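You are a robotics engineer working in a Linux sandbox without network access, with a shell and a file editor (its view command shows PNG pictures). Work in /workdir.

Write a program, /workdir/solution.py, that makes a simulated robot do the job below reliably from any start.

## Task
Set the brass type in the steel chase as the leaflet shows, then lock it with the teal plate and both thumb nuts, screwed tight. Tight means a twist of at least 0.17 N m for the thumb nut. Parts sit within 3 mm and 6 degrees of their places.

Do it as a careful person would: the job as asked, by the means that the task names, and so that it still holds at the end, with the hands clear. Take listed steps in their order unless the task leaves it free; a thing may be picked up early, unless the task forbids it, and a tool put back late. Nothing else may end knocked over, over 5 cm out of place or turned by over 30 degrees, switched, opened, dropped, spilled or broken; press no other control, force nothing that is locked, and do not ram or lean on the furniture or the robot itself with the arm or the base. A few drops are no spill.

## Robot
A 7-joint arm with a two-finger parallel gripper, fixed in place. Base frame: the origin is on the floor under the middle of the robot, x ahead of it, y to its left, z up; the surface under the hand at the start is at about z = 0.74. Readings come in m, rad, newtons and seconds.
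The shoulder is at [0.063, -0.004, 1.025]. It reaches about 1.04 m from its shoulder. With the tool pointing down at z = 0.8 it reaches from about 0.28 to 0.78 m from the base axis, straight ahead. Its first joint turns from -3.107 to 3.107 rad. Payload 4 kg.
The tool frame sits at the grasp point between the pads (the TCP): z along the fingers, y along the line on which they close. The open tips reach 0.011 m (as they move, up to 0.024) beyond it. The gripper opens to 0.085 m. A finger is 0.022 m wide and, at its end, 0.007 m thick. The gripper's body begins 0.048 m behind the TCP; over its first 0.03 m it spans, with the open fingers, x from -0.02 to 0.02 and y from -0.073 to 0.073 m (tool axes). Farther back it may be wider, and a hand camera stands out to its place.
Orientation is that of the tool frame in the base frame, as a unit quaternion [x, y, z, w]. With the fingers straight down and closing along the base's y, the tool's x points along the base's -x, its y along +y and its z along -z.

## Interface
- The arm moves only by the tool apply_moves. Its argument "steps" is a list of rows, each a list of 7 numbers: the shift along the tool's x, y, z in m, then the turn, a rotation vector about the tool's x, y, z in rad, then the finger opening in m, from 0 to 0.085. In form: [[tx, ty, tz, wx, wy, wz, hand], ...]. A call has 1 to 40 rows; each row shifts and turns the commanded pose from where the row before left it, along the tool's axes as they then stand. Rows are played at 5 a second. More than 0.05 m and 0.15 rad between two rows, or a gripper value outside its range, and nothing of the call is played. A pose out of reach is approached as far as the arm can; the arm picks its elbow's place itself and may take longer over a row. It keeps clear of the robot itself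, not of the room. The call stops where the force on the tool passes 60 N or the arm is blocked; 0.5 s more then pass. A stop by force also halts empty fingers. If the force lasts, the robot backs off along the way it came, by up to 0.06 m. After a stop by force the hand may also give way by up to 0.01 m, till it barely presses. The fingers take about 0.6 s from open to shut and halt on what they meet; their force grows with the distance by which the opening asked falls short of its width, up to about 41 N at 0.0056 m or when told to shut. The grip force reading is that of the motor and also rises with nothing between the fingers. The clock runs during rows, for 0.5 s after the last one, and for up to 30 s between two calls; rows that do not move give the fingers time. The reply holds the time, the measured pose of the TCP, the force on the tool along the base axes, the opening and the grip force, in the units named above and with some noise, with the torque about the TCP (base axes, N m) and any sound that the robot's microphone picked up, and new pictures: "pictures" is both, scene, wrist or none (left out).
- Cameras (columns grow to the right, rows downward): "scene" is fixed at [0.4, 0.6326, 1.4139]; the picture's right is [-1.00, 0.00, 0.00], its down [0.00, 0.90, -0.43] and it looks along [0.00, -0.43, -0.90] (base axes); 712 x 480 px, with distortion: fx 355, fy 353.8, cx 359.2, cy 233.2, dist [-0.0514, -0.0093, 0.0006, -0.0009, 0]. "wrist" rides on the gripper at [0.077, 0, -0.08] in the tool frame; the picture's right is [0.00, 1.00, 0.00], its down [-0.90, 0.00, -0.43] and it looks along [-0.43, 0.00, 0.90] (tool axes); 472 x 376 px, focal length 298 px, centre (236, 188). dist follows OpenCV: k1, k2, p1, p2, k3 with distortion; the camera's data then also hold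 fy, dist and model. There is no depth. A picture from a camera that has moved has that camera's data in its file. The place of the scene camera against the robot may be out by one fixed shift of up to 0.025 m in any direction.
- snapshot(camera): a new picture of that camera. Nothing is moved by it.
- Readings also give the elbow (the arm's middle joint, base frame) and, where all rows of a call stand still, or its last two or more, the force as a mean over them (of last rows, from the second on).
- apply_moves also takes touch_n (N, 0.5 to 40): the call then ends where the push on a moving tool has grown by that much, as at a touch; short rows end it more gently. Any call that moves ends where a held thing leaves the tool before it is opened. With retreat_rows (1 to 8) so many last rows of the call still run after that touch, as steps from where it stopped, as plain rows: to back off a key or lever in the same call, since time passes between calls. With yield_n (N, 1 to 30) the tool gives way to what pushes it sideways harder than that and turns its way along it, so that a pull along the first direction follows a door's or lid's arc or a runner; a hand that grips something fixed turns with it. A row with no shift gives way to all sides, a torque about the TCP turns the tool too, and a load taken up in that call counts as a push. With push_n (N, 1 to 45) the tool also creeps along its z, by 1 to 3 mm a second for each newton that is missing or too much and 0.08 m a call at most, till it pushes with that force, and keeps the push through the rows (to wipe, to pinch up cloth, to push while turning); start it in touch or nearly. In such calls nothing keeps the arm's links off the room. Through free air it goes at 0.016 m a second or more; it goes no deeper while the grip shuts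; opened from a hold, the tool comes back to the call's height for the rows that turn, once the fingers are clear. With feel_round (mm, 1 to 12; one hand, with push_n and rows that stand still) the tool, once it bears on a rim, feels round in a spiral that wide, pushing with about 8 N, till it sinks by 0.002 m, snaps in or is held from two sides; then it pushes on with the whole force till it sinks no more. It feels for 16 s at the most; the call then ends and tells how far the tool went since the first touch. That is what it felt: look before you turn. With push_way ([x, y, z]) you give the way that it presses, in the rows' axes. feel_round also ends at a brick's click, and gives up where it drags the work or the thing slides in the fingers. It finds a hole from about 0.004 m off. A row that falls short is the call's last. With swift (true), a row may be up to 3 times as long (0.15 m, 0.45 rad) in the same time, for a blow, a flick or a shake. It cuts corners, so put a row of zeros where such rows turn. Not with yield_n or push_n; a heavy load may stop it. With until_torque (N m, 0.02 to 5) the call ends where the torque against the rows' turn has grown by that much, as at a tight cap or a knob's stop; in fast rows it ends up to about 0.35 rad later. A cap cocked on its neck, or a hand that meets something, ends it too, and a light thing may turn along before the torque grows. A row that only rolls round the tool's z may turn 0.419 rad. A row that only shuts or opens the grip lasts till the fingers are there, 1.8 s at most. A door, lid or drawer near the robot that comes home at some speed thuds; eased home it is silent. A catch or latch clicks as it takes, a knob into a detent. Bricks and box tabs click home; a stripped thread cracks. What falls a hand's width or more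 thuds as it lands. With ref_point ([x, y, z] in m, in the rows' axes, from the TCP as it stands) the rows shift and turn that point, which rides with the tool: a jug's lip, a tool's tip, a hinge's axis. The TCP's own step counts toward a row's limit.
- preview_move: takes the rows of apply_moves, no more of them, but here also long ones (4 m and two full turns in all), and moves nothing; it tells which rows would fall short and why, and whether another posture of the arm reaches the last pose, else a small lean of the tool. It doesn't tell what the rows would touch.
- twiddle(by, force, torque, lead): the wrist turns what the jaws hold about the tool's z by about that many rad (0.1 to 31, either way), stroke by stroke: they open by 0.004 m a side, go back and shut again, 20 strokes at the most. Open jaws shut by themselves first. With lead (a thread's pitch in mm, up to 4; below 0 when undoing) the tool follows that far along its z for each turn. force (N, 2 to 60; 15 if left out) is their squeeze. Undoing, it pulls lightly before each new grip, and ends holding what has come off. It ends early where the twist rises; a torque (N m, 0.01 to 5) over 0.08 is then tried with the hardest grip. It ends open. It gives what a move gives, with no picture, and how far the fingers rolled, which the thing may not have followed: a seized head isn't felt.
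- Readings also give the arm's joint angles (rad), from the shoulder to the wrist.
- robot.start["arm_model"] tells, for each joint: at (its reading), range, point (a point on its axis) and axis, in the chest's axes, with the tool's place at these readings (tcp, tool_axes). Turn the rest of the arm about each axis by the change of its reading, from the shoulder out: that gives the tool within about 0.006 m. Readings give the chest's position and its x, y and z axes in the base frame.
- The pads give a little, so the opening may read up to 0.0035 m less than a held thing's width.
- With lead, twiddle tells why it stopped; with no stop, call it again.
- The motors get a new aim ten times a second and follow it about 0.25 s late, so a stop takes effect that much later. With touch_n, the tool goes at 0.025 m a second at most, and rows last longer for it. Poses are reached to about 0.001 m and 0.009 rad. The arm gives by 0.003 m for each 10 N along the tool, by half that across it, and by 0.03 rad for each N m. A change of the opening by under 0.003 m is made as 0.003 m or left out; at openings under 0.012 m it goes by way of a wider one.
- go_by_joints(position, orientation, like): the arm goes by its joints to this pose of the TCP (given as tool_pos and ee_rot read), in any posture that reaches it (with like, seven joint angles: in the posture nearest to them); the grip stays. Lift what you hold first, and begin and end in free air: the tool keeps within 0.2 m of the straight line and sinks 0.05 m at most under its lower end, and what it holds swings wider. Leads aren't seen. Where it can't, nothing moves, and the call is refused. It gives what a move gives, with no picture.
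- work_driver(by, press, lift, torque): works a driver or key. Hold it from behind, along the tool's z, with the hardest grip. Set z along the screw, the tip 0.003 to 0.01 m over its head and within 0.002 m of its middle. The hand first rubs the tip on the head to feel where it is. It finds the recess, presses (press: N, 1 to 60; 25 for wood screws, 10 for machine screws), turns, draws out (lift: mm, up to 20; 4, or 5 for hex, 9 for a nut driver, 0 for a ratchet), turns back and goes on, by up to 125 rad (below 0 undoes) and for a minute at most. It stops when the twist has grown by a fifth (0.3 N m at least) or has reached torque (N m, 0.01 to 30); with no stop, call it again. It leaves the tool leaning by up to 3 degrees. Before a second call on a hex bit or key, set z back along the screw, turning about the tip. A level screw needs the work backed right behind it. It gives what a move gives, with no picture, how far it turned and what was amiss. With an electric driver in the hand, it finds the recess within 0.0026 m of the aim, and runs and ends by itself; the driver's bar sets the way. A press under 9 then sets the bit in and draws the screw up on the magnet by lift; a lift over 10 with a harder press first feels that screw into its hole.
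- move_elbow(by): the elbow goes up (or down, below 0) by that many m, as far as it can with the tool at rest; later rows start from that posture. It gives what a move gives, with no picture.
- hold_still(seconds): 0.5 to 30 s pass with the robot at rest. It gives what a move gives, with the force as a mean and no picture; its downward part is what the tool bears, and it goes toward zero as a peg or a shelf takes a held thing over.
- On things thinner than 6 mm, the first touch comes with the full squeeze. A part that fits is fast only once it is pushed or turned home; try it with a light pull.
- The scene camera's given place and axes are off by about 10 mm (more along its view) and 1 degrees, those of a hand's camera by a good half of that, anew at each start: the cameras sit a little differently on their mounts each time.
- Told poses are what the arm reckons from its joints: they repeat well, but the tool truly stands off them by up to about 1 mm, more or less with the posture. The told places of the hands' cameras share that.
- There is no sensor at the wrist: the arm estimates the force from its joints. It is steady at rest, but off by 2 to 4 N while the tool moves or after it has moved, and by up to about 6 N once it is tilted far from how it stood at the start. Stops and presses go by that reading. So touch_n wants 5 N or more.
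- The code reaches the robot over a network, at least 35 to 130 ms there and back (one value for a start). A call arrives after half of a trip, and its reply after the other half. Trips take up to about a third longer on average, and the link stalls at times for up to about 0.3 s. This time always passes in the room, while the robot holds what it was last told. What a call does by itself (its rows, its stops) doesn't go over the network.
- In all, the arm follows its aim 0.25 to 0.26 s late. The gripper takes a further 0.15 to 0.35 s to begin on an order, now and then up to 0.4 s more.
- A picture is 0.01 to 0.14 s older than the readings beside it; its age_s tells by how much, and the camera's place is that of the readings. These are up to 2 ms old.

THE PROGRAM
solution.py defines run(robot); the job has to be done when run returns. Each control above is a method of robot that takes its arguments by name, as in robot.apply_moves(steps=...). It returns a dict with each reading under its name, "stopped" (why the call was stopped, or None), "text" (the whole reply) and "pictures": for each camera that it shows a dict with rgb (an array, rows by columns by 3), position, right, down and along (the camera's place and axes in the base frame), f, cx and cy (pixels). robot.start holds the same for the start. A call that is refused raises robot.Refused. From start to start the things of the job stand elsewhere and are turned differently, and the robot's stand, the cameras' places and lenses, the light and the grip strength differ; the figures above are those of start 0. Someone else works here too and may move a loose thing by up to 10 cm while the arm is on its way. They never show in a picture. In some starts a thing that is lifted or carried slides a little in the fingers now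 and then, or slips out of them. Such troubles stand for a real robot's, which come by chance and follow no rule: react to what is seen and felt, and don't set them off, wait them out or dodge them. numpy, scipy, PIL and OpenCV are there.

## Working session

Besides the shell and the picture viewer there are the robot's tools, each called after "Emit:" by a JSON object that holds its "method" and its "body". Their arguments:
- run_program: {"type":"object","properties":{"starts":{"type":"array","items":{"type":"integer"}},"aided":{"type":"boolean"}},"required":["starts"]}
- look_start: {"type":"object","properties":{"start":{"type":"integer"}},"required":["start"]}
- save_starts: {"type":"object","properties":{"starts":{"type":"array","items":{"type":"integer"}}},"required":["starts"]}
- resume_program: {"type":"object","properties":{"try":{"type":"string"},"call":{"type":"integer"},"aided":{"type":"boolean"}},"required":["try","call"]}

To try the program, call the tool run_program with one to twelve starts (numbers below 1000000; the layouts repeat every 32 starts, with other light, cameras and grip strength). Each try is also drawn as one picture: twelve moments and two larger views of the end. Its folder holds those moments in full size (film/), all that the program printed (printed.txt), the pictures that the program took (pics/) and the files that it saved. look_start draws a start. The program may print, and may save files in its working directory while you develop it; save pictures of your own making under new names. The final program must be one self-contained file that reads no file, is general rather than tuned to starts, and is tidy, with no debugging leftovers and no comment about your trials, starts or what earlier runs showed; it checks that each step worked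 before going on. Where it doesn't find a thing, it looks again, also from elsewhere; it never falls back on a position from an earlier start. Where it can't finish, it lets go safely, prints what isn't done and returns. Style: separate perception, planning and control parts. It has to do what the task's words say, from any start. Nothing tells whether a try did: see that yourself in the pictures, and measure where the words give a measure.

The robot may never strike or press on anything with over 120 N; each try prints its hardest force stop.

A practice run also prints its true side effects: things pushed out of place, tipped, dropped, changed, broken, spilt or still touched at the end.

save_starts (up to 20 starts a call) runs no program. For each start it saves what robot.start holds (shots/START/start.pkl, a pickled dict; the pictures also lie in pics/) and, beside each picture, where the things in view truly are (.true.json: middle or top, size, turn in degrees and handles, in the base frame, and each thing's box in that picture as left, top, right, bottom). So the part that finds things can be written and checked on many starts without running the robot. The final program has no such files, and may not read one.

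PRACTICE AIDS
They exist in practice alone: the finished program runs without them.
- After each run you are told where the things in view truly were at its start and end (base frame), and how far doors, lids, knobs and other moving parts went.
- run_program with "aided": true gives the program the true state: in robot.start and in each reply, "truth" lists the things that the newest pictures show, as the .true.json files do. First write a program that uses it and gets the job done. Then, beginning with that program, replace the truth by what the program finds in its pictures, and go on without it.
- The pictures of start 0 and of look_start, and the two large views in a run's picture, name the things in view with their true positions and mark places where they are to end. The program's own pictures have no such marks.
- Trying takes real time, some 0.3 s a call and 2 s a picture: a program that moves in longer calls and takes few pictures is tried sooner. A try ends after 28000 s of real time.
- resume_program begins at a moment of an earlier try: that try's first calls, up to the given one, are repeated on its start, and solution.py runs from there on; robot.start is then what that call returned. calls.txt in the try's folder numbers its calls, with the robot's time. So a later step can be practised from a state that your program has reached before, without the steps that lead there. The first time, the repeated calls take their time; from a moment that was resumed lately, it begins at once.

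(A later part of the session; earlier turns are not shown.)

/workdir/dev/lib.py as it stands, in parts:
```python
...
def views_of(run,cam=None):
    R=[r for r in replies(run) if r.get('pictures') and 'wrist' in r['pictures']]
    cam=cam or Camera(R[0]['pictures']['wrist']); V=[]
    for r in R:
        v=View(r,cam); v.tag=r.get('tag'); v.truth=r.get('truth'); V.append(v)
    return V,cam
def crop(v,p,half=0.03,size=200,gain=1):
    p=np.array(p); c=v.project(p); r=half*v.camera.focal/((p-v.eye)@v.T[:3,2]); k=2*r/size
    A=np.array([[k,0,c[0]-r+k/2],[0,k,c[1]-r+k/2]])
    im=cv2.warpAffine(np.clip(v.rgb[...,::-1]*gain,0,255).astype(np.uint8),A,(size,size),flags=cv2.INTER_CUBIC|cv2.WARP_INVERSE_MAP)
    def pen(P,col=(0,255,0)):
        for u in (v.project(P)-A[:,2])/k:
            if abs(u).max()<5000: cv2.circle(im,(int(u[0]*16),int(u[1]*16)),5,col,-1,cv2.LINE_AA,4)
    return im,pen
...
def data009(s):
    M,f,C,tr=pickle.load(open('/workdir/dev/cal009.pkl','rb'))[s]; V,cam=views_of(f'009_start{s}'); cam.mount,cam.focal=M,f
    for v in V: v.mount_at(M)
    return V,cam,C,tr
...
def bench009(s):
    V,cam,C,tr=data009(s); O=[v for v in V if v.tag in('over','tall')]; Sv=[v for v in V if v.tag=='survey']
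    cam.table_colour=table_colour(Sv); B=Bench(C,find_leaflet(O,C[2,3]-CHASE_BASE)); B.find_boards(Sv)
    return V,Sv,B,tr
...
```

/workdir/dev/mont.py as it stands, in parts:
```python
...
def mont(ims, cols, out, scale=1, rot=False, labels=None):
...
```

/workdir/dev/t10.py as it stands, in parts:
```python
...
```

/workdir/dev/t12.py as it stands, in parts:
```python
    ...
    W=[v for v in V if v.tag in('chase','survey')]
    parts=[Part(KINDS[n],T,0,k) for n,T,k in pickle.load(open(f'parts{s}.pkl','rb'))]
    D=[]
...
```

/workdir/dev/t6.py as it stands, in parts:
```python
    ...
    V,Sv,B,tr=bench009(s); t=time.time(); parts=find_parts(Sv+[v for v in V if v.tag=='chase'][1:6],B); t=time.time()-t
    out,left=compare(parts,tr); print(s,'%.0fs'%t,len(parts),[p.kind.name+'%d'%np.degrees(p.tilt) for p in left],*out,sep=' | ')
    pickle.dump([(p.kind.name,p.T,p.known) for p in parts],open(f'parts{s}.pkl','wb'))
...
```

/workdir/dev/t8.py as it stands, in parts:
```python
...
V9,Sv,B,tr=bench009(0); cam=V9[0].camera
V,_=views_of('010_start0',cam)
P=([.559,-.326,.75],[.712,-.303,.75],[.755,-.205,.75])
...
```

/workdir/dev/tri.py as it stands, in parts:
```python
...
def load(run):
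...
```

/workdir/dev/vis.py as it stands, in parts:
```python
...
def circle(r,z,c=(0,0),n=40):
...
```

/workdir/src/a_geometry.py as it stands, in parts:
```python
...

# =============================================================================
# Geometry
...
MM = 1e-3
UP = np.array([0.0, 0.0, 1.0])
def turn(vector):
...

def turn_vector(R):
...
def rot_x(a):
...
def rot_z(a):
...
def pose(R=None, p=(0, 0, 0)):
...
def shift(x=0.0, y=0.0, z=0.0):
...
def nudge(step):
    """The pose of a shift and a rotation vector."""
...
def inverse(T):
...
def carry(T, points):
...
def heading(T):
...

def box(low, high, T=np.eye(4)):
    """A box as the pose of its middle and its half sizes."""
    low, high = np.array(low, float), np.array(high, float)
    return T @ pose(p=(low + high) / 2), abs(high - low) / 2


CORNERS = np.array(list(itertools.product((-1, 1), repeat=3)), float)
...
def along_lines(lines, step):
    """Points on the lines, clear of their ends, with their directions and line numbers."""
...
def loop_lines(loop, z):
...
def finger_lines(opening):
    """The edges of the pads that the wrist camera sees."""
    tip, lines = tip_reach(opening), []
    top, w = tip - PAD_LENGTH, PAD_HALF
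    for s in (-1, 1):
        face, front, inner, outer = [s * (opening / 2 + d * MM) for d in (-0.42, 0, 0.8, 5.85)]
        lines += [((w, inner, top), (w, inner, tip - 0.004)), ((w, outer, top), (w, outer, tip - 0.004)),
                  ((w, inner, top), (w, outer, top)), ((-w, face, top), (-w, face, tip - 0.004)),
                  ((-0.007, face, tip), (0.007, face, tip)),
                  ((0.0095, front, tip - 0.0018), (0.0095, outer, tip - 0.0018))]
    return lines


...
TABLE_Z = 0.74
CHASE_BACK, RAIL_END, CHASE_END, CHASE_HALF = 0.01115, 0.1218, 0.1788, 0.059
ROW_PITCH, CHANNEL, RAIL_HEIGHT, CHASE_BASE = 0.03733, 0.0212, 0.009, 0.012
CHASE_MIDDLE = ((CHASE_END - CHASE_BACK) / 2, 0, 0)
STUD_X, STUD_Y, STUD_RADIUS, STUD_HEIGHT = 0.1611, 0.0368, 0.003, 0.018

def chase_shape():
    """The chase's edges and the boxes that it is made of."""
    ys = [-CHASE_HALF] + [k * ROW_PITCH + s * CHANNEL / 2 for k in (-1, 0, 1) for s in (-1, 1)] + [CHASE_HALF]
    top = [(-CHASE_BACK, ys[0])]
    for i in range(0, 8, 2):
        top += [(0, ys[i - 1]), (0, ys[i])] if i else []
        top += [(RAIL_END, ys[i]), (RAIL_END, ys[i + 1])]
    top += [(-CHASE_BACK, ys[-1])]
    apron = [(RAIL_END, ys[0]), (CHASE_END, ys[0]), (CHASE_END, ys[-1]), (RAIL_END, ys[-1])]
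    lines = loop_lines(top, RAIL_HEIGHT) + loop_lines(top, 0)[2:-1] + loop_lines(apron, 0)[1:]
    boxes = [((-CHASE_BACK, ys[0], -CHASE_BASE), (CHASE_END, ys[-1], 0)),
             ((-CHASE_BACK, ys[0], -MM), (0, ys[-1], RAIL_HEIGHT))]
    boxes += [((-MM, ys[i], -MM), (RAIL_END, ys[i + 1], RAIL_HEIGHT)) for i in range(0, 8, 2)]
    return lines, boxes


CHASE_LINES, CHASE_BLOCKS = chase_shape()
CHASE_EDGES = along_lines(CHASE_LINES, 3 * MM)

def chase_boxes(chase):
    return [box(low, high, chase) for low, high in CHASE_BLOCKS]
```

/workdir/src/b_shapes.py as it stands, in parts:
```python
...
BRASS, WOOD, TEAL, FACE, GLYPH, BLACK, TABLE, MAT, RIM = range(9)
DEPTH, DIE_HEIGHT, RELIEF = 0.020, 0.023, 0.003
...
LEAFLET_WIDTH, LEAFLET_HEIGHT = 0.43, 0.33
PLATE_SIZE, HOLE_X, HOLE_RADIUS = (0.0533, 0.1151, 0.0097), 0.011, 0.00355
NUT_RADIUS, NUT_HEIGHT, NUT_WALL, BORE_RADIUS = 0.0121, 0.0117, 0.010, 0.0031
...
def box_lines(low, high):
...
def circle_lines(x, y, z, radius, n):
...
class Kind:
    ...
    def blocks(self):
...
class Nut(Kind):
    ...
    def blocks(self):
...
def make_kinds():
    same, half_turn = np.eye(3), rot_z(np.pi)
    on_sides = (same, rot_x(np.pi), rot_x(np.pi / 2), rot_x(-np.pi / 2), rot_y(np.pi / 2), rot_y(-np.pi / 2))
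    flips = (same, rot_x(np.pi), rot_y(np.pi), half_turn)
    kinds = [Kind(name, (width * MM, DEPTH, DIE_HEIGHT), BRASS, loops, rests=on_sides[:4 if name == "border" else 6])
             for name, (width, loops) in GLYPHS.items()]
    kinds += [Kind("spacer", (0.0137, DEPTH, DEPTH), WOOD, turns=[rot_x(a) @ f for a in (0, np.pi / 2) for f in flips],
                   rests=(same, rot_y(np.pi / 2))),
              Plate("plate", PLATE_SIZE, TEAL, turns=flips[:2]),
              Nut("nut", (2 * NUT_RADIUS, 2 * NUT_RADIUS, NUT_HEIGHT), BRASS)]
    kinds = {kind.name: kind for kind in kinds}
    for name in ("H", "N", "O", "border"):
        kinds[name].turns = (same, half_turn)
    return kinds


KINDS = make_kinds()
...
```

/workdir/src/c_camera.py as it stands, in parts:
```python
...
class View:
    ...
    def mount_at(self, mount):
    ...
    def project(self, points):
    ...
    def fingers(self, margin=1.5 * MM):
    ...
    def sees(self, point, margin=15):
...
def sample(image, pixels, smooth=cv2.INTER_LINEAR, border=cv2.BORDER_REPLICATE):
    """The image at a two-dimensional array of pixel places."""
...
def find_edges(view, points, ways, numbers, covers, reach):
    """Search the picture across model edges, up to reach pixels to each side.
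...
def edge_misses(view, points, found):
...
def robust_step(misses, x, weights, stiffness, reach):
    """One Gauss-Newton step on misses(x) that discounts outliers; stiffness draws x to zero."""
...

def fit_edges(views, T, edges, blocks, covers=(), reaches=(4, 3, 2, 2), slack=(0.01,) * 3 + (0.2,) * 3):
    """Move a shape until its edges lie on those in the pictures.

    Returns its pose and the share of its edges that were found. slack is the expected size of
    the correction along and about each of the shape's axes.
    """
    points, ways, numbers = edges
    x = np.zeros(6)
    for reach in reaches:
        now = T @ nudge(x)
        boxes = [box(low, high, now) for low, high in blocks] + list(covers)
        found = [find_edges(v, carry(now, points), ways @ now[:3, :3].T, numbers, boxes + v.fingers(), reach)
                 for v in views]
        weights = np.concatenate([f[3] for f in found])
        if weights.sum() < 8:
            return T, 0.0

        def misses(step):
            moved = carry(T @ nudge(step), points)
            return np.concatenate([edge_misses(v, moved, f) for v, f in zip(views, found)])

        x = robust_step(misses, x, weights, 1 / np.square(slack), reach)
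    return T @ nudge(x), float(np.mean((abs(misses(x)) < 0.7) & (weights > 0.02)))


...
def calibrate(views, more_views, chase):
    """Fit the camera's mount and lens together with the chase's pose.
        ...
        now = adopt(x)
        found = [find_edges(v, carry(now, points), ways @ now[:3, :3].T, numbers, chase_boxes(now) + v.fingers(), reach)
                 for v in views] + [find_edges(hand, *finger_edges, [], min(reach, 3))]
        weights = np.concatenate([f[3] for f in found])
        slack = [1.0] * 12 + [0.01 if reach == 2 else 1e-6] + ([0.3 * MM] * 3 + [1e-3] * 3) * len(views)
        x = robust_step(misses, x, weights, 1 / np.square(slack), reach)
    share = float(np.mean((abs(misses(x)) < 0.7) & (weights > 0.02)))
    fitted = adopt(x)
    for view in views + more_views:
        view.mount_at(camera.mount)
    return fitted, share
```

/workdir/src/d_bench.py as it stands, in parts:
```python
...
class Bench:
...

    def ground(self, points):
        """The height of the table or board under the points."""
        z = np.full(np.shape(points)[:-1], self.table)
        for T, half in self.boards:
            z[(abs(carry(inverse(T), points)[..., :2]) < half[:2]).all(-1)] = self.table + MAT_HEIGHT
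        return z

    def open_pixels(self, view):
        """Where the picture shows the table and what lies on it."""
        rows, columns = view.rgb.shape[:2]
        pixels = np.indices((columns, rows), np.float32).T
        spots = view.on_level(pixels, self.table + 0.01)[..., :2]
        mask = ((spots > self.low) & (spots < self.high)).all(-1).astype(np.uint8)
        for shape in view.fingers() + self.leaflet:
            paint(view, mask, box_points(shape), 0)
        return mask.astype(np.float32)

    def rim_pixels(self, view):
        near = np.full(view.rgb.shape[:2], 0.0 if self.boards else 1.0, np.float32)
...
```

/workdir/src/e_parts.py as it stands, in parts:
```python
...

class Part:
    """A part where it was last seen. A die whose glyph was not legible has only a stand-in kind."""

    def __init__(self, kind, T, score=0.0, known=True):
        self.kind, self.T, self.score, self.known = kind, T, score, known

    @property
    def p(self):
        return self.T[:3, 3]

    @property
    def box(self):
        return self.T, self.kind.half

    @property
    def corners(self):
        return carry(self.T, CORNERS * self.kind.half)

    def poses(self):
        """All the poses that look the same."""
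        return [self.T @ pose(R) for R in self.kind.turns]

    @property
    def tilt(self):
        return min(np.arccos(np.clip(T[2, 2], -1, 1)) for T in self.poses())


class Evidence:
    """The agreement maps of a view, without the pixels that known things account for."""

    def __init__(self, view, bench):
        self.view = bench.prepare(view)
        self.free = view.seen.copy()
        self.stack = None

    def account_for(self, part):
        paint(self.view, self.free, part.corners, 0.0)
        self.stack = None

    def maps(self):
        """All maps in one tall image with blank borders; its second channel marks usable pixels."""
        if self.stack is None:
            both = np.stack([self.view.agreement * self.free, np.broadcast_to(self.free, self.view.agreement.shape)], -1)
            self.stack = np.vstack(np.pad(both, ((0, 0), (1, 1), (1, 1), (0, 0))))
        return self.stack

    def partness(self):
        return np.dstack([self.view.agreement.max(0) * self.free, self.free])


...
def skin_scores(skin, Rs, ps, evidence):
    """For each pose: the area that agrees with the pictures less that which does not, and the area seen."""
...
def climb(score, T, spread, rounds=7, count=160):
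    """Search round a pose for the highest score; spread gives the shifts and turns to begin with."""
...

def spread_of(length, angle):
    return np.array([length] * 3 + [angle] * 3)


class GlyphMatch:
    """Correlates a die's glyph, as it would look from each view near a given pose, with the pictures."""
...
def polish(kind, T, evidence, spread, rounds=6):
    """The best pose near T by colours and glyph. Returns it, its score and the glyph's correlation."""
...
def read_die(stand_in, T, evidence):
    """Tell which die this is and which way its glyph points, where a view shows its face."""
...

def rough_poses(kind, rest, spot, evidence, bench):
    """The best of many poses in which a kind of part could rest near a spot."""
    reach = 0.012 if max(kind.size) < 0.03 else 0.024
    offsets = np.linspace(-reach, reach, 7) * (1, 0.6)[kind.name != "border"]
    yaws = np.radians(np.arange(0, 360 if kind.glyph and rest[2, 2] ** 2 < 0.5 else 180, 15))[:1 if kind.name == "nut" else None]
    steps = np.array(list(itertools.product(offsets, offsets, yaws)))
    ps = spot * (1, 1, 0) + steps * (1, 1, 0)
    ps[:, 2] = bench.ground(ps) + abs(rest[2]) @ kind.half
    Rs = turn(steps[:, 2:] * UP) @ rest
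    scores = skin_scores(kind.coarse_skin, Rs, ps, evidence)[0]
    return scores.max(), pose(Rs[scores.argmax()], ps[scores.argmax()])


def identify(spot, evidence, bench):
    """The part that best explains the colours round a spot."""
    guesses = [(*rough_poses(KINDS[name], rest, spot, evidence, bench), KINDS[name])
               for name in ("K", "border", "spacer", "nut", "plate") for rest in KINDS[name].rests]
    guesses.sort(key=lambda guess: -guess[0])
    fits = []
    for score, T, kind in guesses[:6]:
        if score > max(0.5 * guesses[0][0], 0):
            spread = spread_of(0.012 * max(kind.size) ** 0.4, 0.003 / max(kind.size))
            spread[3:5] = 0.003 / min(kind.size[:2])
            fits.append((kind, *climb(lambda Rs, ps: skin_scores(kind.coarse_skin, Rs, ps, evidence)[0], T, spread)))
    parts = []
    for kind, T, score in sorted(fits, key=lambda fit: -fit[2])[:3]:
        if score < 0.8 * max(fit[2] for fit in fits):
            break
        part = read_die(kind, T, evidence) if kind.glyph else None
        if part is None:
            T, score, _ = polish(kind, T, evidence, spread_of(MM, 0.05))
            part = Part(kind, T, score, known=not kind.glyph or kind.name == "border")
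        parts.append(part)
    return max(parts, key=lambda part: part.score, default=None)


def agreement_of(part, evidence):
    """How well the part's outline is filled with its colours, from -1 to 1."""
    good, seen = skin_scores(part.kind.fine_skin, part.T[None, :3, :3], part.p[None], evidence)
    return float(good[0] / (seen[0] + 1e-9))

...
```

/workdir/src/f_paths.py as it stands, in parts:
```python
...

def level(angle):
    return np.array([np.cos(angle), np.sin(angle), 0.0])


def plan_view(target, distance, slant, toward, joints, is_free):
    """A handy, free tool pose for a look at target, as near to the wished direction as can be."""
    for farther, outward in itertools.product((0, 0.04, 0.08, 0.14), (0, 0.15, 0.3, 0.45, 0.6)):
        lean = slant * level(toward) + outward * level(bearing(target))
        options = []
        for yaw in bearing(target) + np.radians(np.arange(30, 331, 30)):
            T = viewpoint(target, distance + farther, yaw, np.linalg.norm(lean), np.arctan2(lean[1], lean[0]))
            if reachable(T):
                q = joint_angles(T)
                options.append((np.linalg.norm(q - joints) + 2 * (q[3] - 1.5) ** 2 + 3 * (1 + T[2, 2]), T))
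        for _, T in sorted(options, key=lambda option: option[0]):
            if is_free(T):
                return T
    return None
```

View /workdir/pics/a.png

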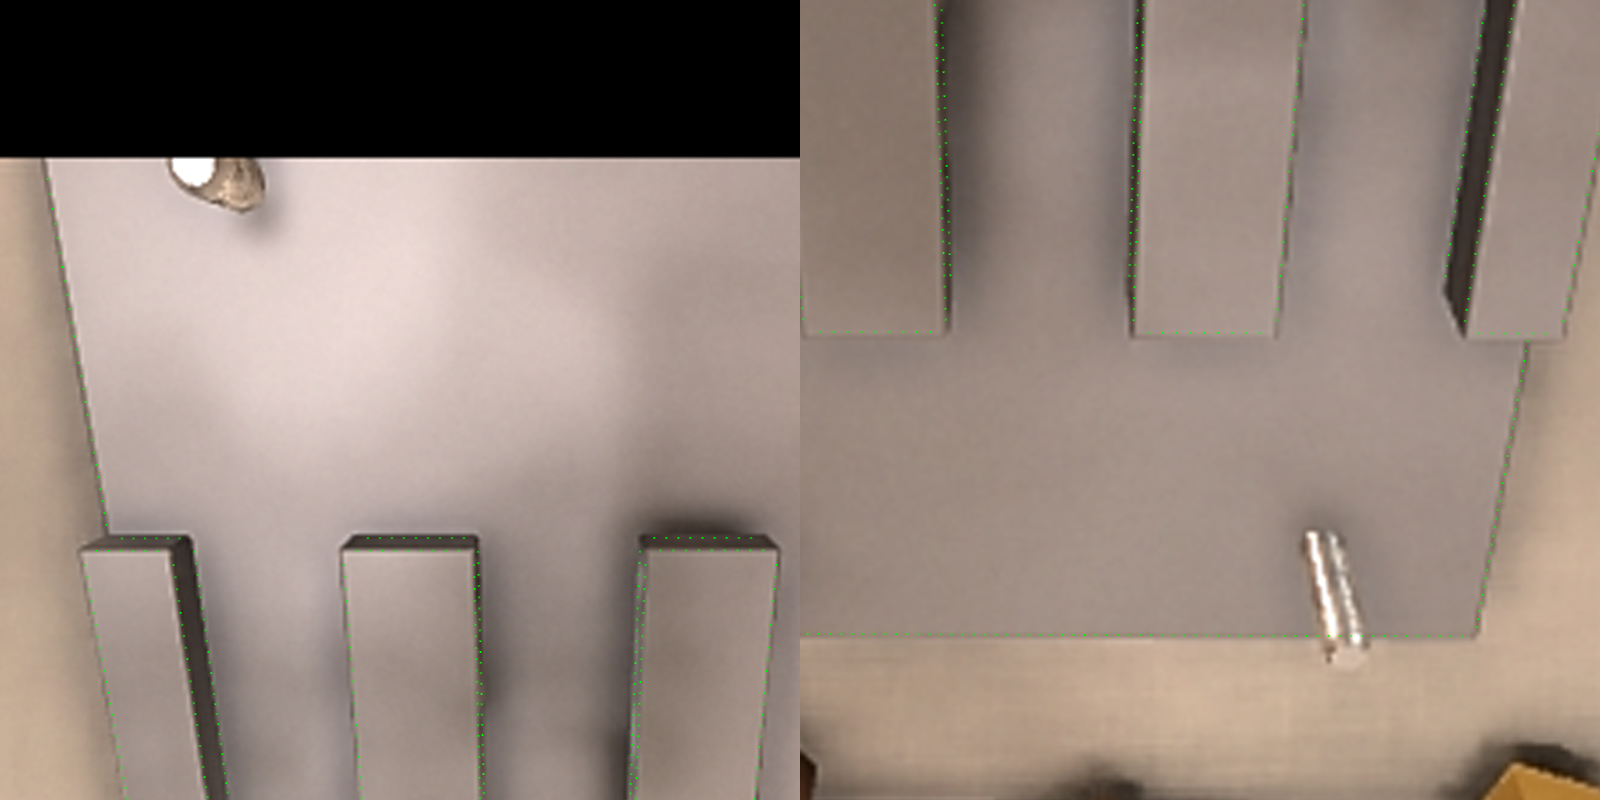

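```bash
cd /workdir; python3 - <<'E'
def sub(f,a,b,n=1):
    s=open(f).read(); assert s.count(a)>=1,(f,a); s=s.replace(a,b) if n==0 else s.replace(a,b,n); open(f,'w').write(s)
f='src/a_geometry.py'
sub(f,"0.01115, 0.1218, 0.1788, 0.059","0.0112, 0.1232, 0.1805, 0.0595")
sub(f,"0.03733, 0.0212, 0.009, 0.012","0.03775, 0.0215, 0.008, 0.012")
sub(f,"0.1611, 0.0368, 0.003, 0.018","0.1628, 0.0372, 0.003, 0.018")
sub(f,"loop_lines(top, 0)[2:-1] + loop_lines(apron, 0)[1:]","loop_lines(top, -0.4 * MM)[2:-1] + loop_lines(apron, -0.7 * MM)[1:]")
sub(f,'''((0.0095, front, tip - 0.0018), (0.0095, outer, tip - 0.0018))]
    return lines''','''((0.0095, front, tip - 0.0018), (0.0095, outer, tip - 0.0018))]
    return np.array(lines) + (0.7 * MM, 0, 0)''')
f='src/b_shapes.py'
for n,a,b in (("K",18.3,18.4),("N",19.7,19.9),("A",19.5,19.7),("H",20.3,20.4),("T",16.1,16.3),("U",21.5,21.6),("O",20.7,20.8),("Y",18.8,18.9),("heart",15.8,15.9),("leaf",17.5,17.6),("star",17.6,17.9),("border",52.1,52.4)):
    sub(f,f'"{n}": ({a},',f'"{n}": ({b},')
sub(f,"(0.0137, DEPTH, DEPTH)","(0.014, DEPTH, DEPTH)")
E
cd dev; cat > t14.py <<'E'
from lib import *
out={}
for s in eval(sys.argv[1]):
    V,cam,C,tr=data009(s); O=[v for v in V if v.tag=='over']; W=[v for v in V if v.tag=='chase']
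    C2,share=calibrate(W,O,C); G={}
    for f in ('g0.pkl','g1.pkl'): G.update(pickle.load(open(f,'rb')))
    d=inverse(G[s][0])@cam.mount
    print(s,'f %.1f/%.1f z %.1f share %.2f'%(cam.focal,G[s][1],C2[2,3]*1000,share),(d[:3,3]*1000).round(1),(turn_vector(d[:3,:3])*1000).round(1),(C2[2,:2]*1000).round(1))
    out[s]=(cam.mount,cam.focal,C2,tr)
pickle.dump(out,open('n%s.pkl'%sys.argv[1][0],'wb'))
E
(python3 t14.py 0,1,9,11,15 > o1.txt 2>&1 &  python3 t14.py 17,18,27,45,62 > o2.txt 2>&1; wait); cat o1.txt o2.txt
python3 - <<'E'
import pickle,shutil
shutil.copy('cal009.pkl','cal009_old.pkl'); d={}
for f in ('n0.pkl','n1.pkl'): d.update(pickle.load(open(f,'rb')))
pickle.dump(d,open('cal009.pkl','wb'))
E
python3 t10.py
```

```text
0 f 297.9/297.4 z 752.1 share 0.98 [ 0.1  0.  -0.2] [-0.3 -0.4 -0.4] [-3.7 -3.4]
1 f 297.3/295.8 z 751.7 share 0.97 [-0.  -0.3 -0.6] [-1.2  0.3  4.6] [-4.4 -3. ]
9 f 297.4/297.0 z 751.6 share 0.96 [ 0.1  0.1 -0.2] [ 0.7 -0.8 -0.6] [-2.7 -2.6]
11 f 296.8/295.6 z 751.3 share 0.95 [ 0.2  0.  -0.1] [ 1.4 -2.2 -6.8] [-1.7 -2.1]
15 f 297.2/297.7 z 751.5 share 0.94 [0.2 0.3 0.4] [ 1.9 -1.6 -0.2] [-3.5 -3.6]
17 f 296.9/296.3 z 752.2 share 0.93 [-0.1  0.2 -0.7] [0.1 0.5 0.1] [-3.1 -2.4]
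18 f 298.1/298.2 z 752.3 share 0.97 [ 0.1  0.1 -0. ] [ 1.1 -0.3  0.9] [-2.1 -1.4]
27 f 297.8/298.1 z 751.3 share 0.94 [0.  0.1 0.6] [ 1.8 -0.1 -0.5] [-1.1 -2.1]
45 f 297.7/296.6 z 752.2 share 0.98 [-0.2 -0.2 -0.9] [-1.1  0.9 -0.4] [-0.4 -0.9]
62 f 297.5/297.6 z 751.4 share 0.96 [-0.2 -0.1  0.5] [ 0.3  0.1 -0.3] [-2.  -4.3]
0 f 297.8974567149949 chase z 0.752060671359974 0.7517076847283767 [-0.38 -0.01 -1.51 -0.2   0.21 -0.64  0.58  0.87 -0.67] [0.2  0.17 0.25 0.13 0.17 0.16 0.31 0.03 0.12]
1 f 297.312393075892 chase z 0.7517388234173499 0.7509470673638382 [-0.69 -0.03 -2.45 -0.23 -0.25 -1.14  0.84  0.67 -1.13] [0.5  0.34 0.3  0.41 0.28 0.39 0.45 0.07 0.28]
11 f 296.8389676188605 chase z 0.7512583892133868 0.7503587028134414 [-0.81  0.2  -2.62 -0.98  0.48 -1.49  1.39  0.6  -1.51] [0.37 0.41 0.53 0.46 0.34 0.67 0.76 0.04 0.51]
15 f 297.2495774645707 chase z 0.7515389895702621 0.7514189978213995 [-0.15  0.28 -1.98 -0.1   0.49 -0.68  0.95  0.8  -0.75] [0.15 0.3  0.28 0.21 0.25 0.49 0.48 0.05 0.2 ]
62 f 297.46588140112533 chase z 0.7513853852661639 0.7510535375105544 [-0.57  0.3  -1.76 -0.38  0.46 -0.98  0.77  0.83 -1.07] [0.26 0.3  0.28 0.37 0.28 0.24 0.49 0.05 0.18]
```

```bash
cd /workdir/dev; cat > t15.py <<'E'
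from lib import *
G={}
for f in ('g0.pkl','g1.pkl'): G.update(pickle.load(open(f,'rb')))
k=KINDS['plate']; ims=[]; SI=[]
for s,(M,f,Cs,x) in G.items():
    V,Sv,B,tr=bench009(s); cam=V[0].camera; cam.mount,cam.focal=M,f
    for v in V: v.mount_at(M)
    W=[v for v in V if v.tag=='chase']; C,_=fit_edges(W,B.chase,CHASE_EDGES,CHASE_BLOCKS)
    if s in(0,18,45):
        for sy in (1,-1):
            S=C@shift(STUD_X,sy*STUD_Y,0)
            for v in sorted([v for v in W if v.sees(S[:3,3]+(0,0,.02))],key=lambda v:np.linalg.norm(v.eye-S[:3,3]))[:4]:
                im,pen=crop(v,S[:3,3]+(0,0,.009),.012,200,1.3); pen(carry(S,along_lines(circle_lines(0,0,0,.003,12)+circle_lines(0,0,.018,.003,12),.002)[0])); SI.append(im)
    ps=[T for n,T,_ in pickle.load(open(f'parts{s}.pkl','rb')) if n=='plate']
    W=[v for v in V if v.tag in('survey','chase') and v.sees(ps[0][:3,3])]
    if s==0:
        V2,c2=views_of('010_start0',cam); W+=[v for v in V2[1:] if v.sees(ps[0][:3,3]) and np.linalg.norm(v.eye-ps[0][:3,3])<.3]
    T,sh=max((fit_edges(W,ps[0]@pose(R),k.edges,k.blocks(),reaches=(8,6,4,3,2,2)) for R in (np.eye(3),rot_z(np.pi))),key=lambda r:r[1])
    if T[2,2]<0: T=T@pose(rot_x(np.pi))
    def edges(x):
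        h=k.half+x[6:9]; L=box_lines(-h,h)+[l for sg in(-1,1) for l in circle_lines(HOLE_X+x[9],sg*(STUD_Y+x[10]),h[2],HOLE_RADIUS+x[11],14)]
        L=np.array(L); t=np.linspace(.1,.9,5)[None,:,None]; t2=np.linspace(.03,.97,40)[None,:,None]
        P=np.vstack([(L[:8,:1]+t2*(L[:8,1:]-L[:8,:1])).reshape(-1,3),L[12:].mean(1)]); D=np.vstack([np.repeat(L[:8,1]-L[:8,0],40,0),L[12:,1]-L[12:,0]])
        return carry(T@nudge(x[:6]),P),(D/np.linalg.norm(D,axis=1,keepdims=True))@T[:3,:3].T,np.r_[np.repeat(np.arange(8),40),np.arange(28)+8],h
    x=np.zeros(12)
    for reach in (3,3,2,2):
        P,D,N,h=edges(x); found=[find_edges(v,P,D,N,[(T@nudge(x[:6]),h)]+v.fingers(),reach) for v in W]; w=np.concatenate([f[3] for f in found])
        x=robust_step(lambda x:np.concatenate([edge_misses(v,edges(x)[0],f) for v,f in zip(W,found)]),x,w,np.ones(12),reach)
    T=T@nudge(x[:6]); print(s,len(W),'%.2f'%sh,((k.half+x[6:9])*2000).round(1),'hole %.2f %.2f r %.2f'%((HOLE_X+x[9])*1000,(STUD_Y+x[10])*1000,(HOLE_RADIUS+x[11])*1000),T[:3,3],'tilt %.1f'%np.degrees(np.arccos(T[2,2])))
mont(SI,8,'/workdir/pics/a.png')
E
python3 t15.py
```

```text
0 8 0.79 [ 53.7 115.8   9.8] hole 11.06 37.05 r 3.58 [ 0.757 -0.203  0.748] tilt 3.1
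1 5 0.75 [ 53.8 115.7   9.3] hole 10.96 37.04 r 3.40 [ 0.682 -0.209  0.751] tilt 0.2
9 2 0.54 [ 54.2 115.8  -0. ] hole 11.00 37.20 r 3.55 [ 0.77  -0.352  0.75 ] tilt 2.2
11 4 0.66 [ 53.9 116.6   8.7] hole 10.77 37.13 r 0.93 [ 0.489 -0.338  0.751] tilt 0.7
15 4 0.74 [ 53.6 115.4   9.3] hole 10.74 37.05 r 3.16 [ 0.742 -0.262  0.749] tilt 3.0
17 5 0.79 [ 53.6 116.    9.6] hole 10.90 37.13 r 3.46 [ 0.582 -0.309  0.75 ] tilt 0.3
18 4 0.63 [ 53.9 116.   -0. ] hole 10.99 37.06 r 3.52 [ 0.545 -0.357  0.755] tilt 0.4
27 4 0.66 [ 53.8 114.    9.4] hole 10.87 37.07 r 3.88 [ 0.503 -0.172  0.751] tilt 0.1
45 4 0.90 [ 53.8 116.2   9.6] hole 10.90 37.13 r 3.50 [ 0.478 -0.322  0.749] tilt 4.0
62 3 0.57 [ 53.8 115.8  -0.5] hole 11.00 37.43 r 3.81 [ 0.497 -0.306  0.756] tilt 0.6
```

View /workdir/pics/a.png

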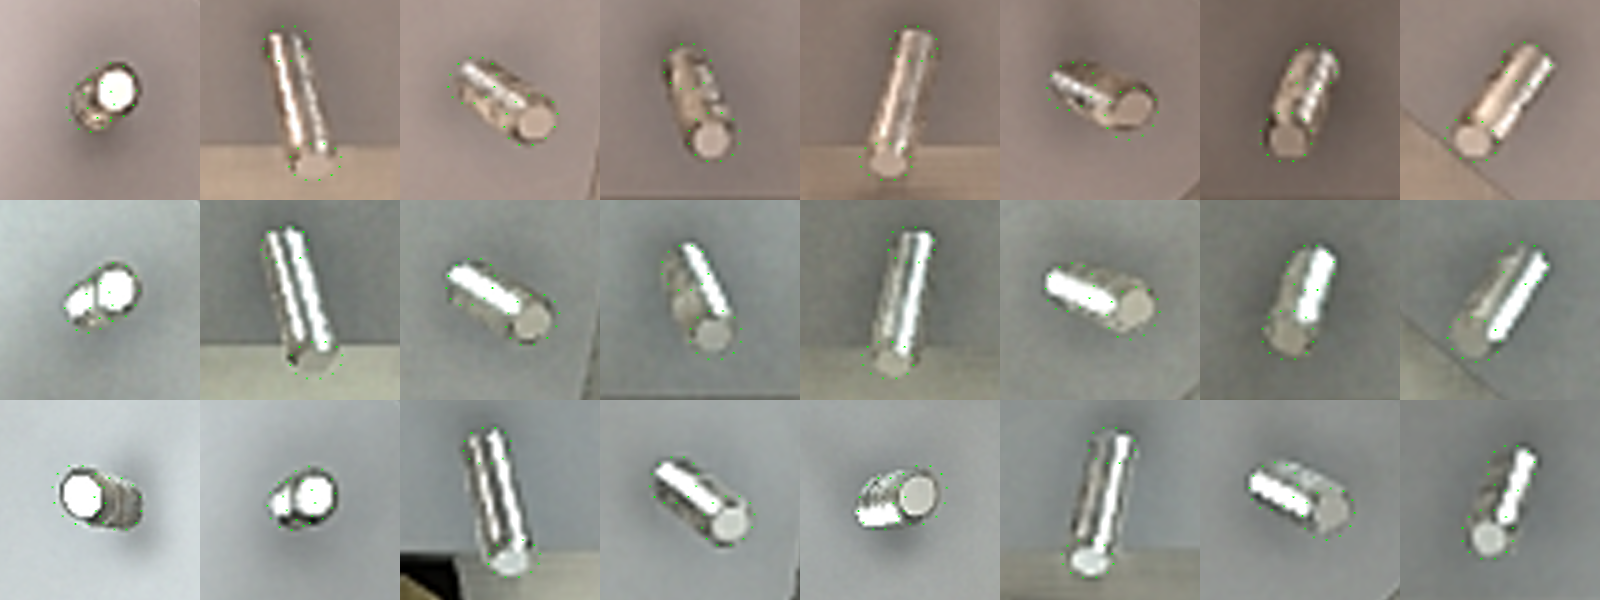

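```bash
cd /workdir/dev; cat > t16.py <<'E'
from lib import *
G={}
for f in ('g0.pkl','g1.pkl'): G.update(pickle.load(open(f,'rb')))
E=along_lines(circle_lines(0,0,0,.0024,12),.001); out=[]
for s,(M,f,Cs,x) in G.items():
    V,cam,C,tr=data009(s); cam.mount,cam.focal=M,f
    for v in V: v.mount_at(M)
    W=[v for v in V if v.tag=='chase']; C,_=fit_edges(W,C,CHASE_EDGES,CHASE_BLOCKS)
    o=[]
    for sy in (1,-1):
        T,sh=fit_edges(W,C@shift(STUD_X,sy*STUD_Y,.018),E,[],reaches=(2,2,2),slack=(.002,)*3+(1e-4,)*3); o+=list((inverse(C)@T)[:3,3]*1000)
    out.append(o)
print(np.median(out,0),np.std(out,0))
E
python3 t16.py
```

```text
[162.805  37.204  17.795 162.604 -37.111  17.987] [0.213 0.233 0.421 0.177 0.239 0.564]
```

```bash
cd /workdir; python3 - <<'E'
def sub(f,a,b,n=1):
    s=open(f).read(); assert s.count(a)>=1,(f,a); s=s.replace(a,b) if n==0 else s.replace(a,b,n); open(f,'w').write(s)
def between(f,a,b,new):
    s=open(f).read(); i=s.index(a); j=s.index(b,i) if b else len(s); open(f,'w').write(s[:i]+new+s[j:])
f='src/a_geometry.py'
sub(f,"0.1628, 0.0372, 0.003, 0.018","0.1627, 0.03715, 0.003, 0.018")
sub(f,'''def box(low, high, T=np.eye(4)):''','''def level(angle):
    return np.array([np.cos(angle), np.sin(angle), 0.0])


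def squared_to(T, way):
    """The pose turned as little as can be so that one of its axes lies along a direction."""
    along = way @ T[:3, :3]
    axis = T[:3, abs(along).argmax()] * np.sign(along[abs(along).argmax()])
    about = np.cross(axis, way)
    return pose(turn(about / np.sinc(np.arccos(min(axis @ way, 1)) / np.pi)) @ T[:3, :3], T[:3, 3])


def distance_across(a, b):
    return np.hypot(a[0] - b[0], a[1] - b[1])


def box(low, high, T=np.eye(4)):''')
sub(f,'''CHASE_EDGES = along''','''STUD_BLOCKS = [((STUD_X - STUD_RADIUS, y - STUD_RADIUS, 0), (STUD_X + STUD_RADIUS, y + STUD_RADIUS, STUD_HEIGHT))
               for y in (STUD_Y, -STUD_Y)]
CHASE_EDGES = along''')
sub(f,"for low, high in CHASE_BLOCKS]","for low, high in CHASE_BLOCKS + STUD_BLOCKS]")
sub('src/f_paths.py','''def level(angle):
    return np.array([np.cos(angle), np.sin(angle), 0.0])


''','')
sub('src/b_shapes.py',"(0.0533, 0.1151, 0.0097)","(0.0538, 0.1159, 0.0098)")
f='src/c_camera.py'
between(f,"def fit_edges(","# ======",'''def freely(length, angle):
    return np.array([length] * 3 + [angle] * 3)


def levelly(length, angle):
    return np.array([length, length, 1e-7, 1e-7, 1e-7, angle])


def fit_edges(views, T, edges, blocks, slack, covers=(), reaches=(4, 3, 2, 2), axes=np.eye(3)):
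    """Move a shape until its edges lie on those in the pictures.

    Returns its pose and the share of its edges that were found. slack is the expected size of
    the correction along and about each of the axes.
    """
    points, ways, numbers = edges

    def moved(step):
        return pose(turn(axes @ step[3:]) @ T[:3, :3], T[:3, 3] + axes @ step[:3])

    def misses(step):
        placed = carry(moved(step), points)
        return np.concatenate([edge_misses(v, placed, f) for v, f in zip(views, found)])

    x = np.zeros(6)
    for reach in reaches:
        now = moved(x)
        boxes = [box(low, high, now) for low, high in blocks] + list(covers)
        found = [find_edges(v, carry(now, points), ways @ now[:3, :3].T, numbers, boxes + v.fingers(), reach)
                 for v in views]
        weights = np.concatenate([f[3] for f in found])
        if weights.sum() < 8:
            return T, 0.0
        x = robust_step(misses, x, weights, 1 / np.square(slack), reach)
    return moved(x), float(np.mean((abs(misses(x)) < 0.7) & (weights > 0.02)))


''')
sub(f,'''    for view in views + more_views:
        view.mount_at(camera.mount)
    return fitted, share''','''    for view in views + more_views:
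        view.mount_at(camera.mount)
    middle = carry(fitted, CHASE_MIDDLE)
    return pose(rot_z(heading(fitted)), middle) @ pose(p=np.negative(CHASE_MIDDLE)), share''')
f='src/d_bench.py'
between(f,"    def ground(self, points):","    def open_pixels",'''    def ground(self, points):
        """The height of the table, the board or the chase's floor under the points."""
        z = np.full(np.shape(points)[:-1], self.table)
        for T, half in self.boards + chase_boxes(self.chase)[:1]:
            z[(abs(carry(inverse(T), points)[..., :2]) < half[:2]).all(-1)] = T[2, 3] + half[2]
        return z

    def walls(self):
        """What may stand round the table, and the leaflet with some room to spare."""
        x, y = self.middle[:2]
        sides = [box((x - 1, y + s * (self.SIDE - 0.01), 0), (x + 1, y + s, 2)) for s in (-1, 1)]
        return sides + [(T, half + 8 * MM) for T, half in self.leaflet]

    def top(self, height=0.0):
        """The table as a box, raised by a height."""
        return box((*self.low - 0.02, 0.5), (*self.high + 0.5, self.table + height))

''')
f='src/e_parts.py'
between(f,"class Part:","class Evidence:",'''class Part:
    """A part where it was last seen. A die whose glyph was not legible has only a stand-in kind."""

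    def __init__(self, kind, T, score=0.0, known=True):
        self.kind, self.T, self.score, self.known = kind, T, score, known
        self.flat = False
        self.handled = False

    @property
    def p(self):
        return self.T[:3, 3]

    @property
    def box(self):
        return self.T, self.kind.half

    @property
    def corners(self):
        return carry(self.T, CORNERS * self.kind.half)

    @property
    def uprightness(self):
        """1 where it stands as it will in the chase, 0 on its side, -1 upside down."""
        return round(max(T[2, 2] for T in self.poses()))

    def poses(self):
        """All the poses that look the same."""
        return [self.T @ pose(R) for R in self.kind.turns]

    def at(self, T):
        twin = copy.copy(self)
        twin.T = T
        return twin

    def fit(self, views, slack, **options):
        """The part moved onto its edges in the pictures, and the share of them that was found."""
        T, share = fit_edges(views, self.T, self.kind.edges, self.kind.blocks(), slack, **options)
        return self.at(T), share


''')
sub(f,'''def spread_of(length, angle):
    return np.array([length] * 3 + [angle] * 3)


''','')
sub(f,"spread_of(","freely(",0)
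between(f,"def rough_poses(",None,'''def rough_poses(kind, rest, spot, evidence, bench):
    """The best of many poses in which a kind of part could rest near a spot."""
    offsets = np.linspace(-1, 1, 7) * (0.024 if kind.name == "border" else 0.008)
    turn_span = 1 if kind.name == "nut" else 360 if kind.glyph and abs(rest[2, 2]) < 0.5 else 180
    steps = np.array(list(itertools.product(offsets, offsets, np.radians(np.arange(0, turn_span, 15)))))
    ps = (spot + steps) * (1, 1, 0)
    ps[:, 2] = bench.ground(ps) + abs(rest[2]) @ kind.half
    Rs = turn(steps[:, 2:] * UP) @ rest
    scores = skin_scores(kind.coarse_skin, Rs, ps, evidence)[0]
    return scores.max(), pose(Rs[scores.argmax()], ps[scores.argmax()])


def identify(spot, evidence, bench):
    """The die, spacer or nut that best explains the colours round a spot."""
    guesses = [(*rough_poses(KINDS[name], rest, spot, evidence, bench), KINDS[name])
               for name in ("K", "border", "spacer", "nut") for rest in KINDS[name].rests]
    guesses.sort(key=lambda guess: -guess[0])
    fits = []
    for score, T, kind in guesses[:7]:
        if score > max(0.5 * guesses[0][0], 0):
            spread = freely(0.012 * max(kind.size) ** 0.4, 0.003 / max(kind.size))
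            spread[3:5] = 0.003 / min(kind.size[:2])
            fits.append((kind, *climb(lambda Rs, ps: skin_scores(kind.coarse_skin, Rs, ps, evidence)[0], T, spread)))
    parts = []
    for kind, T, score in sorted(fits, key=lambda fit: -fit[2])[:4]:
        if score < 0.8 * max(fit[2] for fit in fits):
            break
        part = read_die(kind, T, evidence) if kind.glyph else None
        if part is None:
            T, score, _ = polish(kind, T, evidence, freely(MM, 0.05))
            part = Part(kind, T, score, known=not kind.glyph)
        parts.append(part)
    return max(parts, key=lambda part: part.score, default=None)


def settle(part, evidence, bench):
    """Sharpen a part's pose, and lay it exactly flat if it rests on one of its faces."""
    views = [e.view for e in evidence]
    if part.known:
        part = part.fit(views, freely(2 * MM, 0.1), reaches=(4, 3, 2, 2))[0]
    flat = part.at(squared_to(part.T, UP))
    sway = abs(part.corners - flat.corners)[:, 2].max()
    grounds = np.unique(bench.ground(np.vstack([part.corners, part.p])))
    bottom = flat.corners[:, 2].min()
    ground = grounds[abs(grounds - bottom).argmin()]
    doubt = 1 if part.known else 2
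    if sway > (3 if len(grounds) == 1 else 1.2) * MM * doubt or abs(ground - bottom) > 2.5 * MM * doubt:
        return part
    flat.T[2, 3] += ground - bottom
    flat.flat = True
    if part.known:
        return flat.fit(views, levelly(2 * MM, 0.1), reaches=(3, 2))[0]
    return flat.at(polish(part.kind, flat.T, evidence, levelly(MM, 0.05))[0])


def agreement_of(part, evidence):
    """How well the part's outline is filled with its colours, from -1 to 1."""
    good, seen = skin_scores(part.kind.fine_skin, part.T[None, :3, :3], part.p[None], evidence)
    return float(good[0] / (seen[0] + 1e-9))


def nearest_evidence(evidence, point, count=6):
    seeing = [e for e in evidence if e.view.sees(point, 5)]
    return sorted(seeing, key=lambda e: np.linalg.norm(e.view.eye - point))[:count]


def from_above(maps, pixels):
    """The mean of the views' maps, each a value and a weight, on a grid."""
    sums = sum(sample(m, p, border=cv2.BORDER_CONSTANT) for m, p in zip(maps, pixels))
    return sums[..., 0] / (sums[..., 1] + 0.3)


def find_plate(evidence, bench, around=None, radius=0.0):
    """The plate, turned so that its holes are where the pictures show them, or None."""
    kind = KINDS["plate"]
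    grid = bench.grid(2 * MM, bench.table + 0.013, around, radius + 0.07)
    teal = from_above([e.layer(e.view.agreement[TEAL]) for e in evidence], [e.view.project(grid) for e in evidence])
    _, labels, stats, _ = cv2.connectedComponentsWithStats((teal > 0.2).astype(np.uint8))
    for label in 1 + np.nonzero((stats[1:, cv2.CC_STAT_AREA] > 700) & (stats[1:, cv2.CC_STAT_AREA] < 2400))[0]:
        middle, size, degrees = cv2.minAreaRect(grid[labels == label][:, :2] / np.float32(MM))
        spot = np.array([middle[0] * MM, middle[1] * MM, bench.table + 0.008])
        near = nearest_evidence(evidence, spot)
        if not near or around is not None and distance_across(spot, around) > radius:
            continue
        T = pose(rot_z(np.radians(degrees + 90 * (size[0] > size[1]))), spot)
        T, score, _ = polish(kind, T, near, freely(4 * MM, 0.06), 10)
        sides = [Part(kind, T @ pose(rot_z(a)), score) for a in (0, np.pi)]
        holes = [(HOLE_X + dx * MM, s * STUD_Y + dy * MM, kind.half[2])
                 for s in (-1, 1) for dx in (-2, 0, 2) for dy in (-2, 0, 2)]
        part = min(sides, key=lambda side: sum(sample(e.layer(e.view.agreement[TEAL] - 1)[..., 0],
                                                      e.view.project(carry(side.T, holes))[None]).sum() for e in near))
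        part = settle(part, near, bench)
        if agreement_of(part, near) > 0.5:
            return part
    return None


def find_parts(views, bench, known=(), around=None, radius=0.0):
    """The parts that the views show, other than the known ones; all over the bench or round a point."""
    evidence = [Evidence(view, bench) for view in views]
    for e, part in itertools.product(evidence, known):
        e.account_for(part)
    parts = []

    def take(part):
        parts.append(part)
        for e in evidence:
            e.account_for(part)

    plate = find_plate(evidence, bench, around, radius)
    if plate is not None:
        take(plate)
    grid = bench.grid(2 * MM, bench.table + 0.014, around, radius)
    grid[..., 2] = np.maximum(grid[..., 2], bench.ground(grid) + 0.008)
    pixels = [e.view.project(grid).astype(np.float32) for e in evidence]

    def partness():
        return cv2.GaussianBlur(from_above([e.partness() for e in evidence], pixels), (0, 0), 1.5)

    too_big = cv2.morphologyEx((partness() > -0.3).astype(np.uint8), cv2.MORPH_OPEN, np.ones((31, 31)),
                               borderValue=0)
    untried = 1 - cv2.dilate(too_big, np.ones((9, 9)))
    for _ in range(45):
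        _, strength, _, (i, j) = cv2.minMaxLoc(partness() * untried)
        if strength < 0.2:
            break
        cv2.circle(untried, (i, j), 4, 0, -1)
        near = nearest_evidence(evidence, grid[j, i])
        part = identify(grid[j, i].astype(float), near, bench) if len(near) > 1 else None
        if part is not None and agreement_of(part, near) > 0.5:
            take(settle(part, near, bench))
    return parts
''')
sub(f,'''    def partness(self):
        return np.dstack([self.view.agreement.max(0) * self.free, self.free])''','''    def layer(self, image):
        return np.dstack([image * self.free, self.free])

    def partness(self):
        return self.layer(self.view.agreement[[BRASS, WOOD, FACE]].max(0))''')
E
cd dev; cat >> lib.py <<'E'
Part.tilt=property(lambda s:min(np.arccos(np.clip(T[2,2],-1,1)) for T in s.poses()))
E
sed -i "s/\[p.kind.name+'%d'%np.degrees(p.tilt) for p in left\]/[p.kind.name+'%d'%np.degrees(p.tilt)+'f'*p.flat for p in left]/" t6.py
(python3 t6.py 0,1,9,11,15 > o1.txt 2>&1 &  python3 t6.py 17,18,27,45,62 > o2.txt 2>&1; wait); cat o1.txt o2.txt
```

```text
0 | 15s | 20 | ['plate2', 'border0f', 'nut27', 'nut21'] | T->K? d[-0.5  0.5 -1.7] yaw 91 tilt 170/90
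1 | 15s | 20 | ['plate0f', 'border0f', 'nut0f', 'nut0f'] | H->K? d[-2.1  2.  -1.1] yaw 91 tilt 90/90
9 | 14s | 20 | ['plate0f', 'nut0f', 'nut0f', 'border0f'] | T->K? d[0.4 0.7 1.1] yaw 2 tilt 180/90
11 | 14s | 20 | ['plate0f', 'nut0f', 'nut0f', 'border0f'] | spacer->spacer d[-0.6  0.8 -1.8] yaw 4 tilt 21/21 | heart->heart d[-1.8  0.8 -1.2] yaw 3 tilt 0/0 | star->K? d[-2.2  1.5 -0.5] yaw 15 tilt 90/90
15 | 15s | 19 | ['plate3', 'nut0f', 'border0f', 'nut0f'] | MISSING leaf [0.599 0.432 0.758]
17 | 16s | 20 | ['plate0f', 'K90f', 'nut0f', 'border0f'] | star->K? d[0.4 1.1 1.7] yaw 1 tilt 180/90
18 | 12s | 20 | ['plate0f', 'border7', 'nut0f', 'nut0f']
27 | 17s | 18 | ['plate0f', 'border0f', 'nut11', 'nut10'] | spacer->spacer d[-0.3  0.7 -0.7] yaw 1 tilt 0/90 | MISSING A [0.622 0.559 0.752] | MISSING heart [0.687 0.446 0.752]
45 | 17s | 20 | ['plate4', 'border0f', 'nut15', 'nut0f'] | border->border? d[-0.1 -2.9  0.2] yaw 0 tilt 90/90
62 | 13s | 20 | ['plate0f', 'border8', 'nut26', 'nut0f']
```

```bash
cd /workdir/dev; cat > t17.py <<'E'
from lib import *
ims=[]
for s,p in ((15,(0.599,0.432,0.758)),(27,(0.622,0.559,0.752)),(27,(0.687,0.446,0.752)),(17,None)):
    V,Sv,B,tr=bench009(s)
    if p is None: p=[T[:3,3] for n,T,k in pickle.load(open(f'parts{s}.pkl','rb')) if n=='K' and k and abs(T[2,2])<.5][0]
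    p=np.array(p); ev=[Evidence(v,B) for v in Sv]; near=nearest_evidence(ev,p)
    part=identify(p,near,B); print(s,len(near),B.middle,part and (part.kind.name,part.known,part.p,agreement_of(part,near)))
    for e in (near*3)[:3]:
        ims.append(crop(e.view,p,.04,250,1.2)[0]); v=copy.copy(e.view); v.rgb=np.dstack([e.partness()[...,0]*127+127]*3); ims.append(crop(v,p,.04,250)[0])
mont(ims,6,'/workdir/pics/a.png')
E
python3 t17.py
```

```text
15 4 [0.612 0.069 0.751] ('leaf', True, array([0.599, 0.432, 0.757]), 0.4669401655922615)
27 5 [0.561 0.168 0.751] ('A', True, array([0.621, 0.558, 0.751]), 0.4685428404381779)
27 4 [0.561 0.168 0.751] ('heart', True, array([0.686, 0.446, 0.75 ]), 0.472307605744331)Traceback (most recent call last):
  File "/workdir/dev/t17.py", line 5, in <module>
    if p is None: p=[T[:3,3] for n,T,k in pickle.load(open(f'parts{s}.pkl','rb')) if n=='K' and k and abs(T[2,2])<.5][0]
                    ~~~~~~~~~~~~~~~~~~~~~~~~~~~~~~~~~~~~~~~~~~~~~~~~~~~~~~~~~~~~~~~~~~~~~~~~~~~~~~~~~~~~~~~~~~~~~~~~~^^^
IndexError: list index out of range
```

View /workdir/pics/a.png

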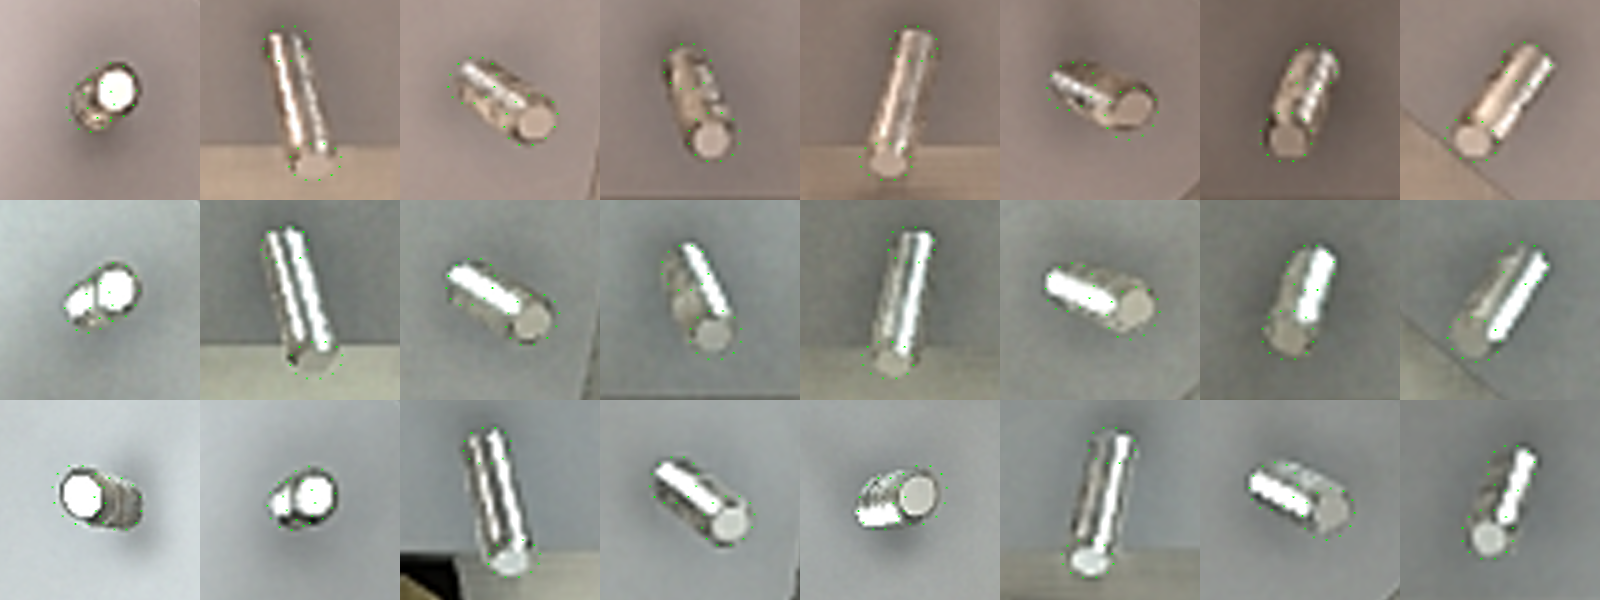

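```bash
cd /workdir/dev; sed -i "s/if n=='K' and k and abs(T\[2,2\])<.5\]/if n=='K' and not k and abs(T[2,2])<.5]/" t17.py; python3 t17.py
```

```text
15 4 [0.612 0.069 0.751] ('leaf', True, array([0.599, 0.432, 0.757]), 0.4669401655922615)
27 5 [0.561 0.168 0.751] ('A', True, array([0.621, 0.558, 0.751]), 0.4685428404381779)
27 4 [0.561 0.168 0.751] ('heart', True, array([0.686, 0.446, 0.75 ]), 0.472307605744331)
17 4 [ 0.562 -0.031  0.752] ('K', False, array([ 0.563, -0.383,  0.753]), 0.6665766679711438)
```

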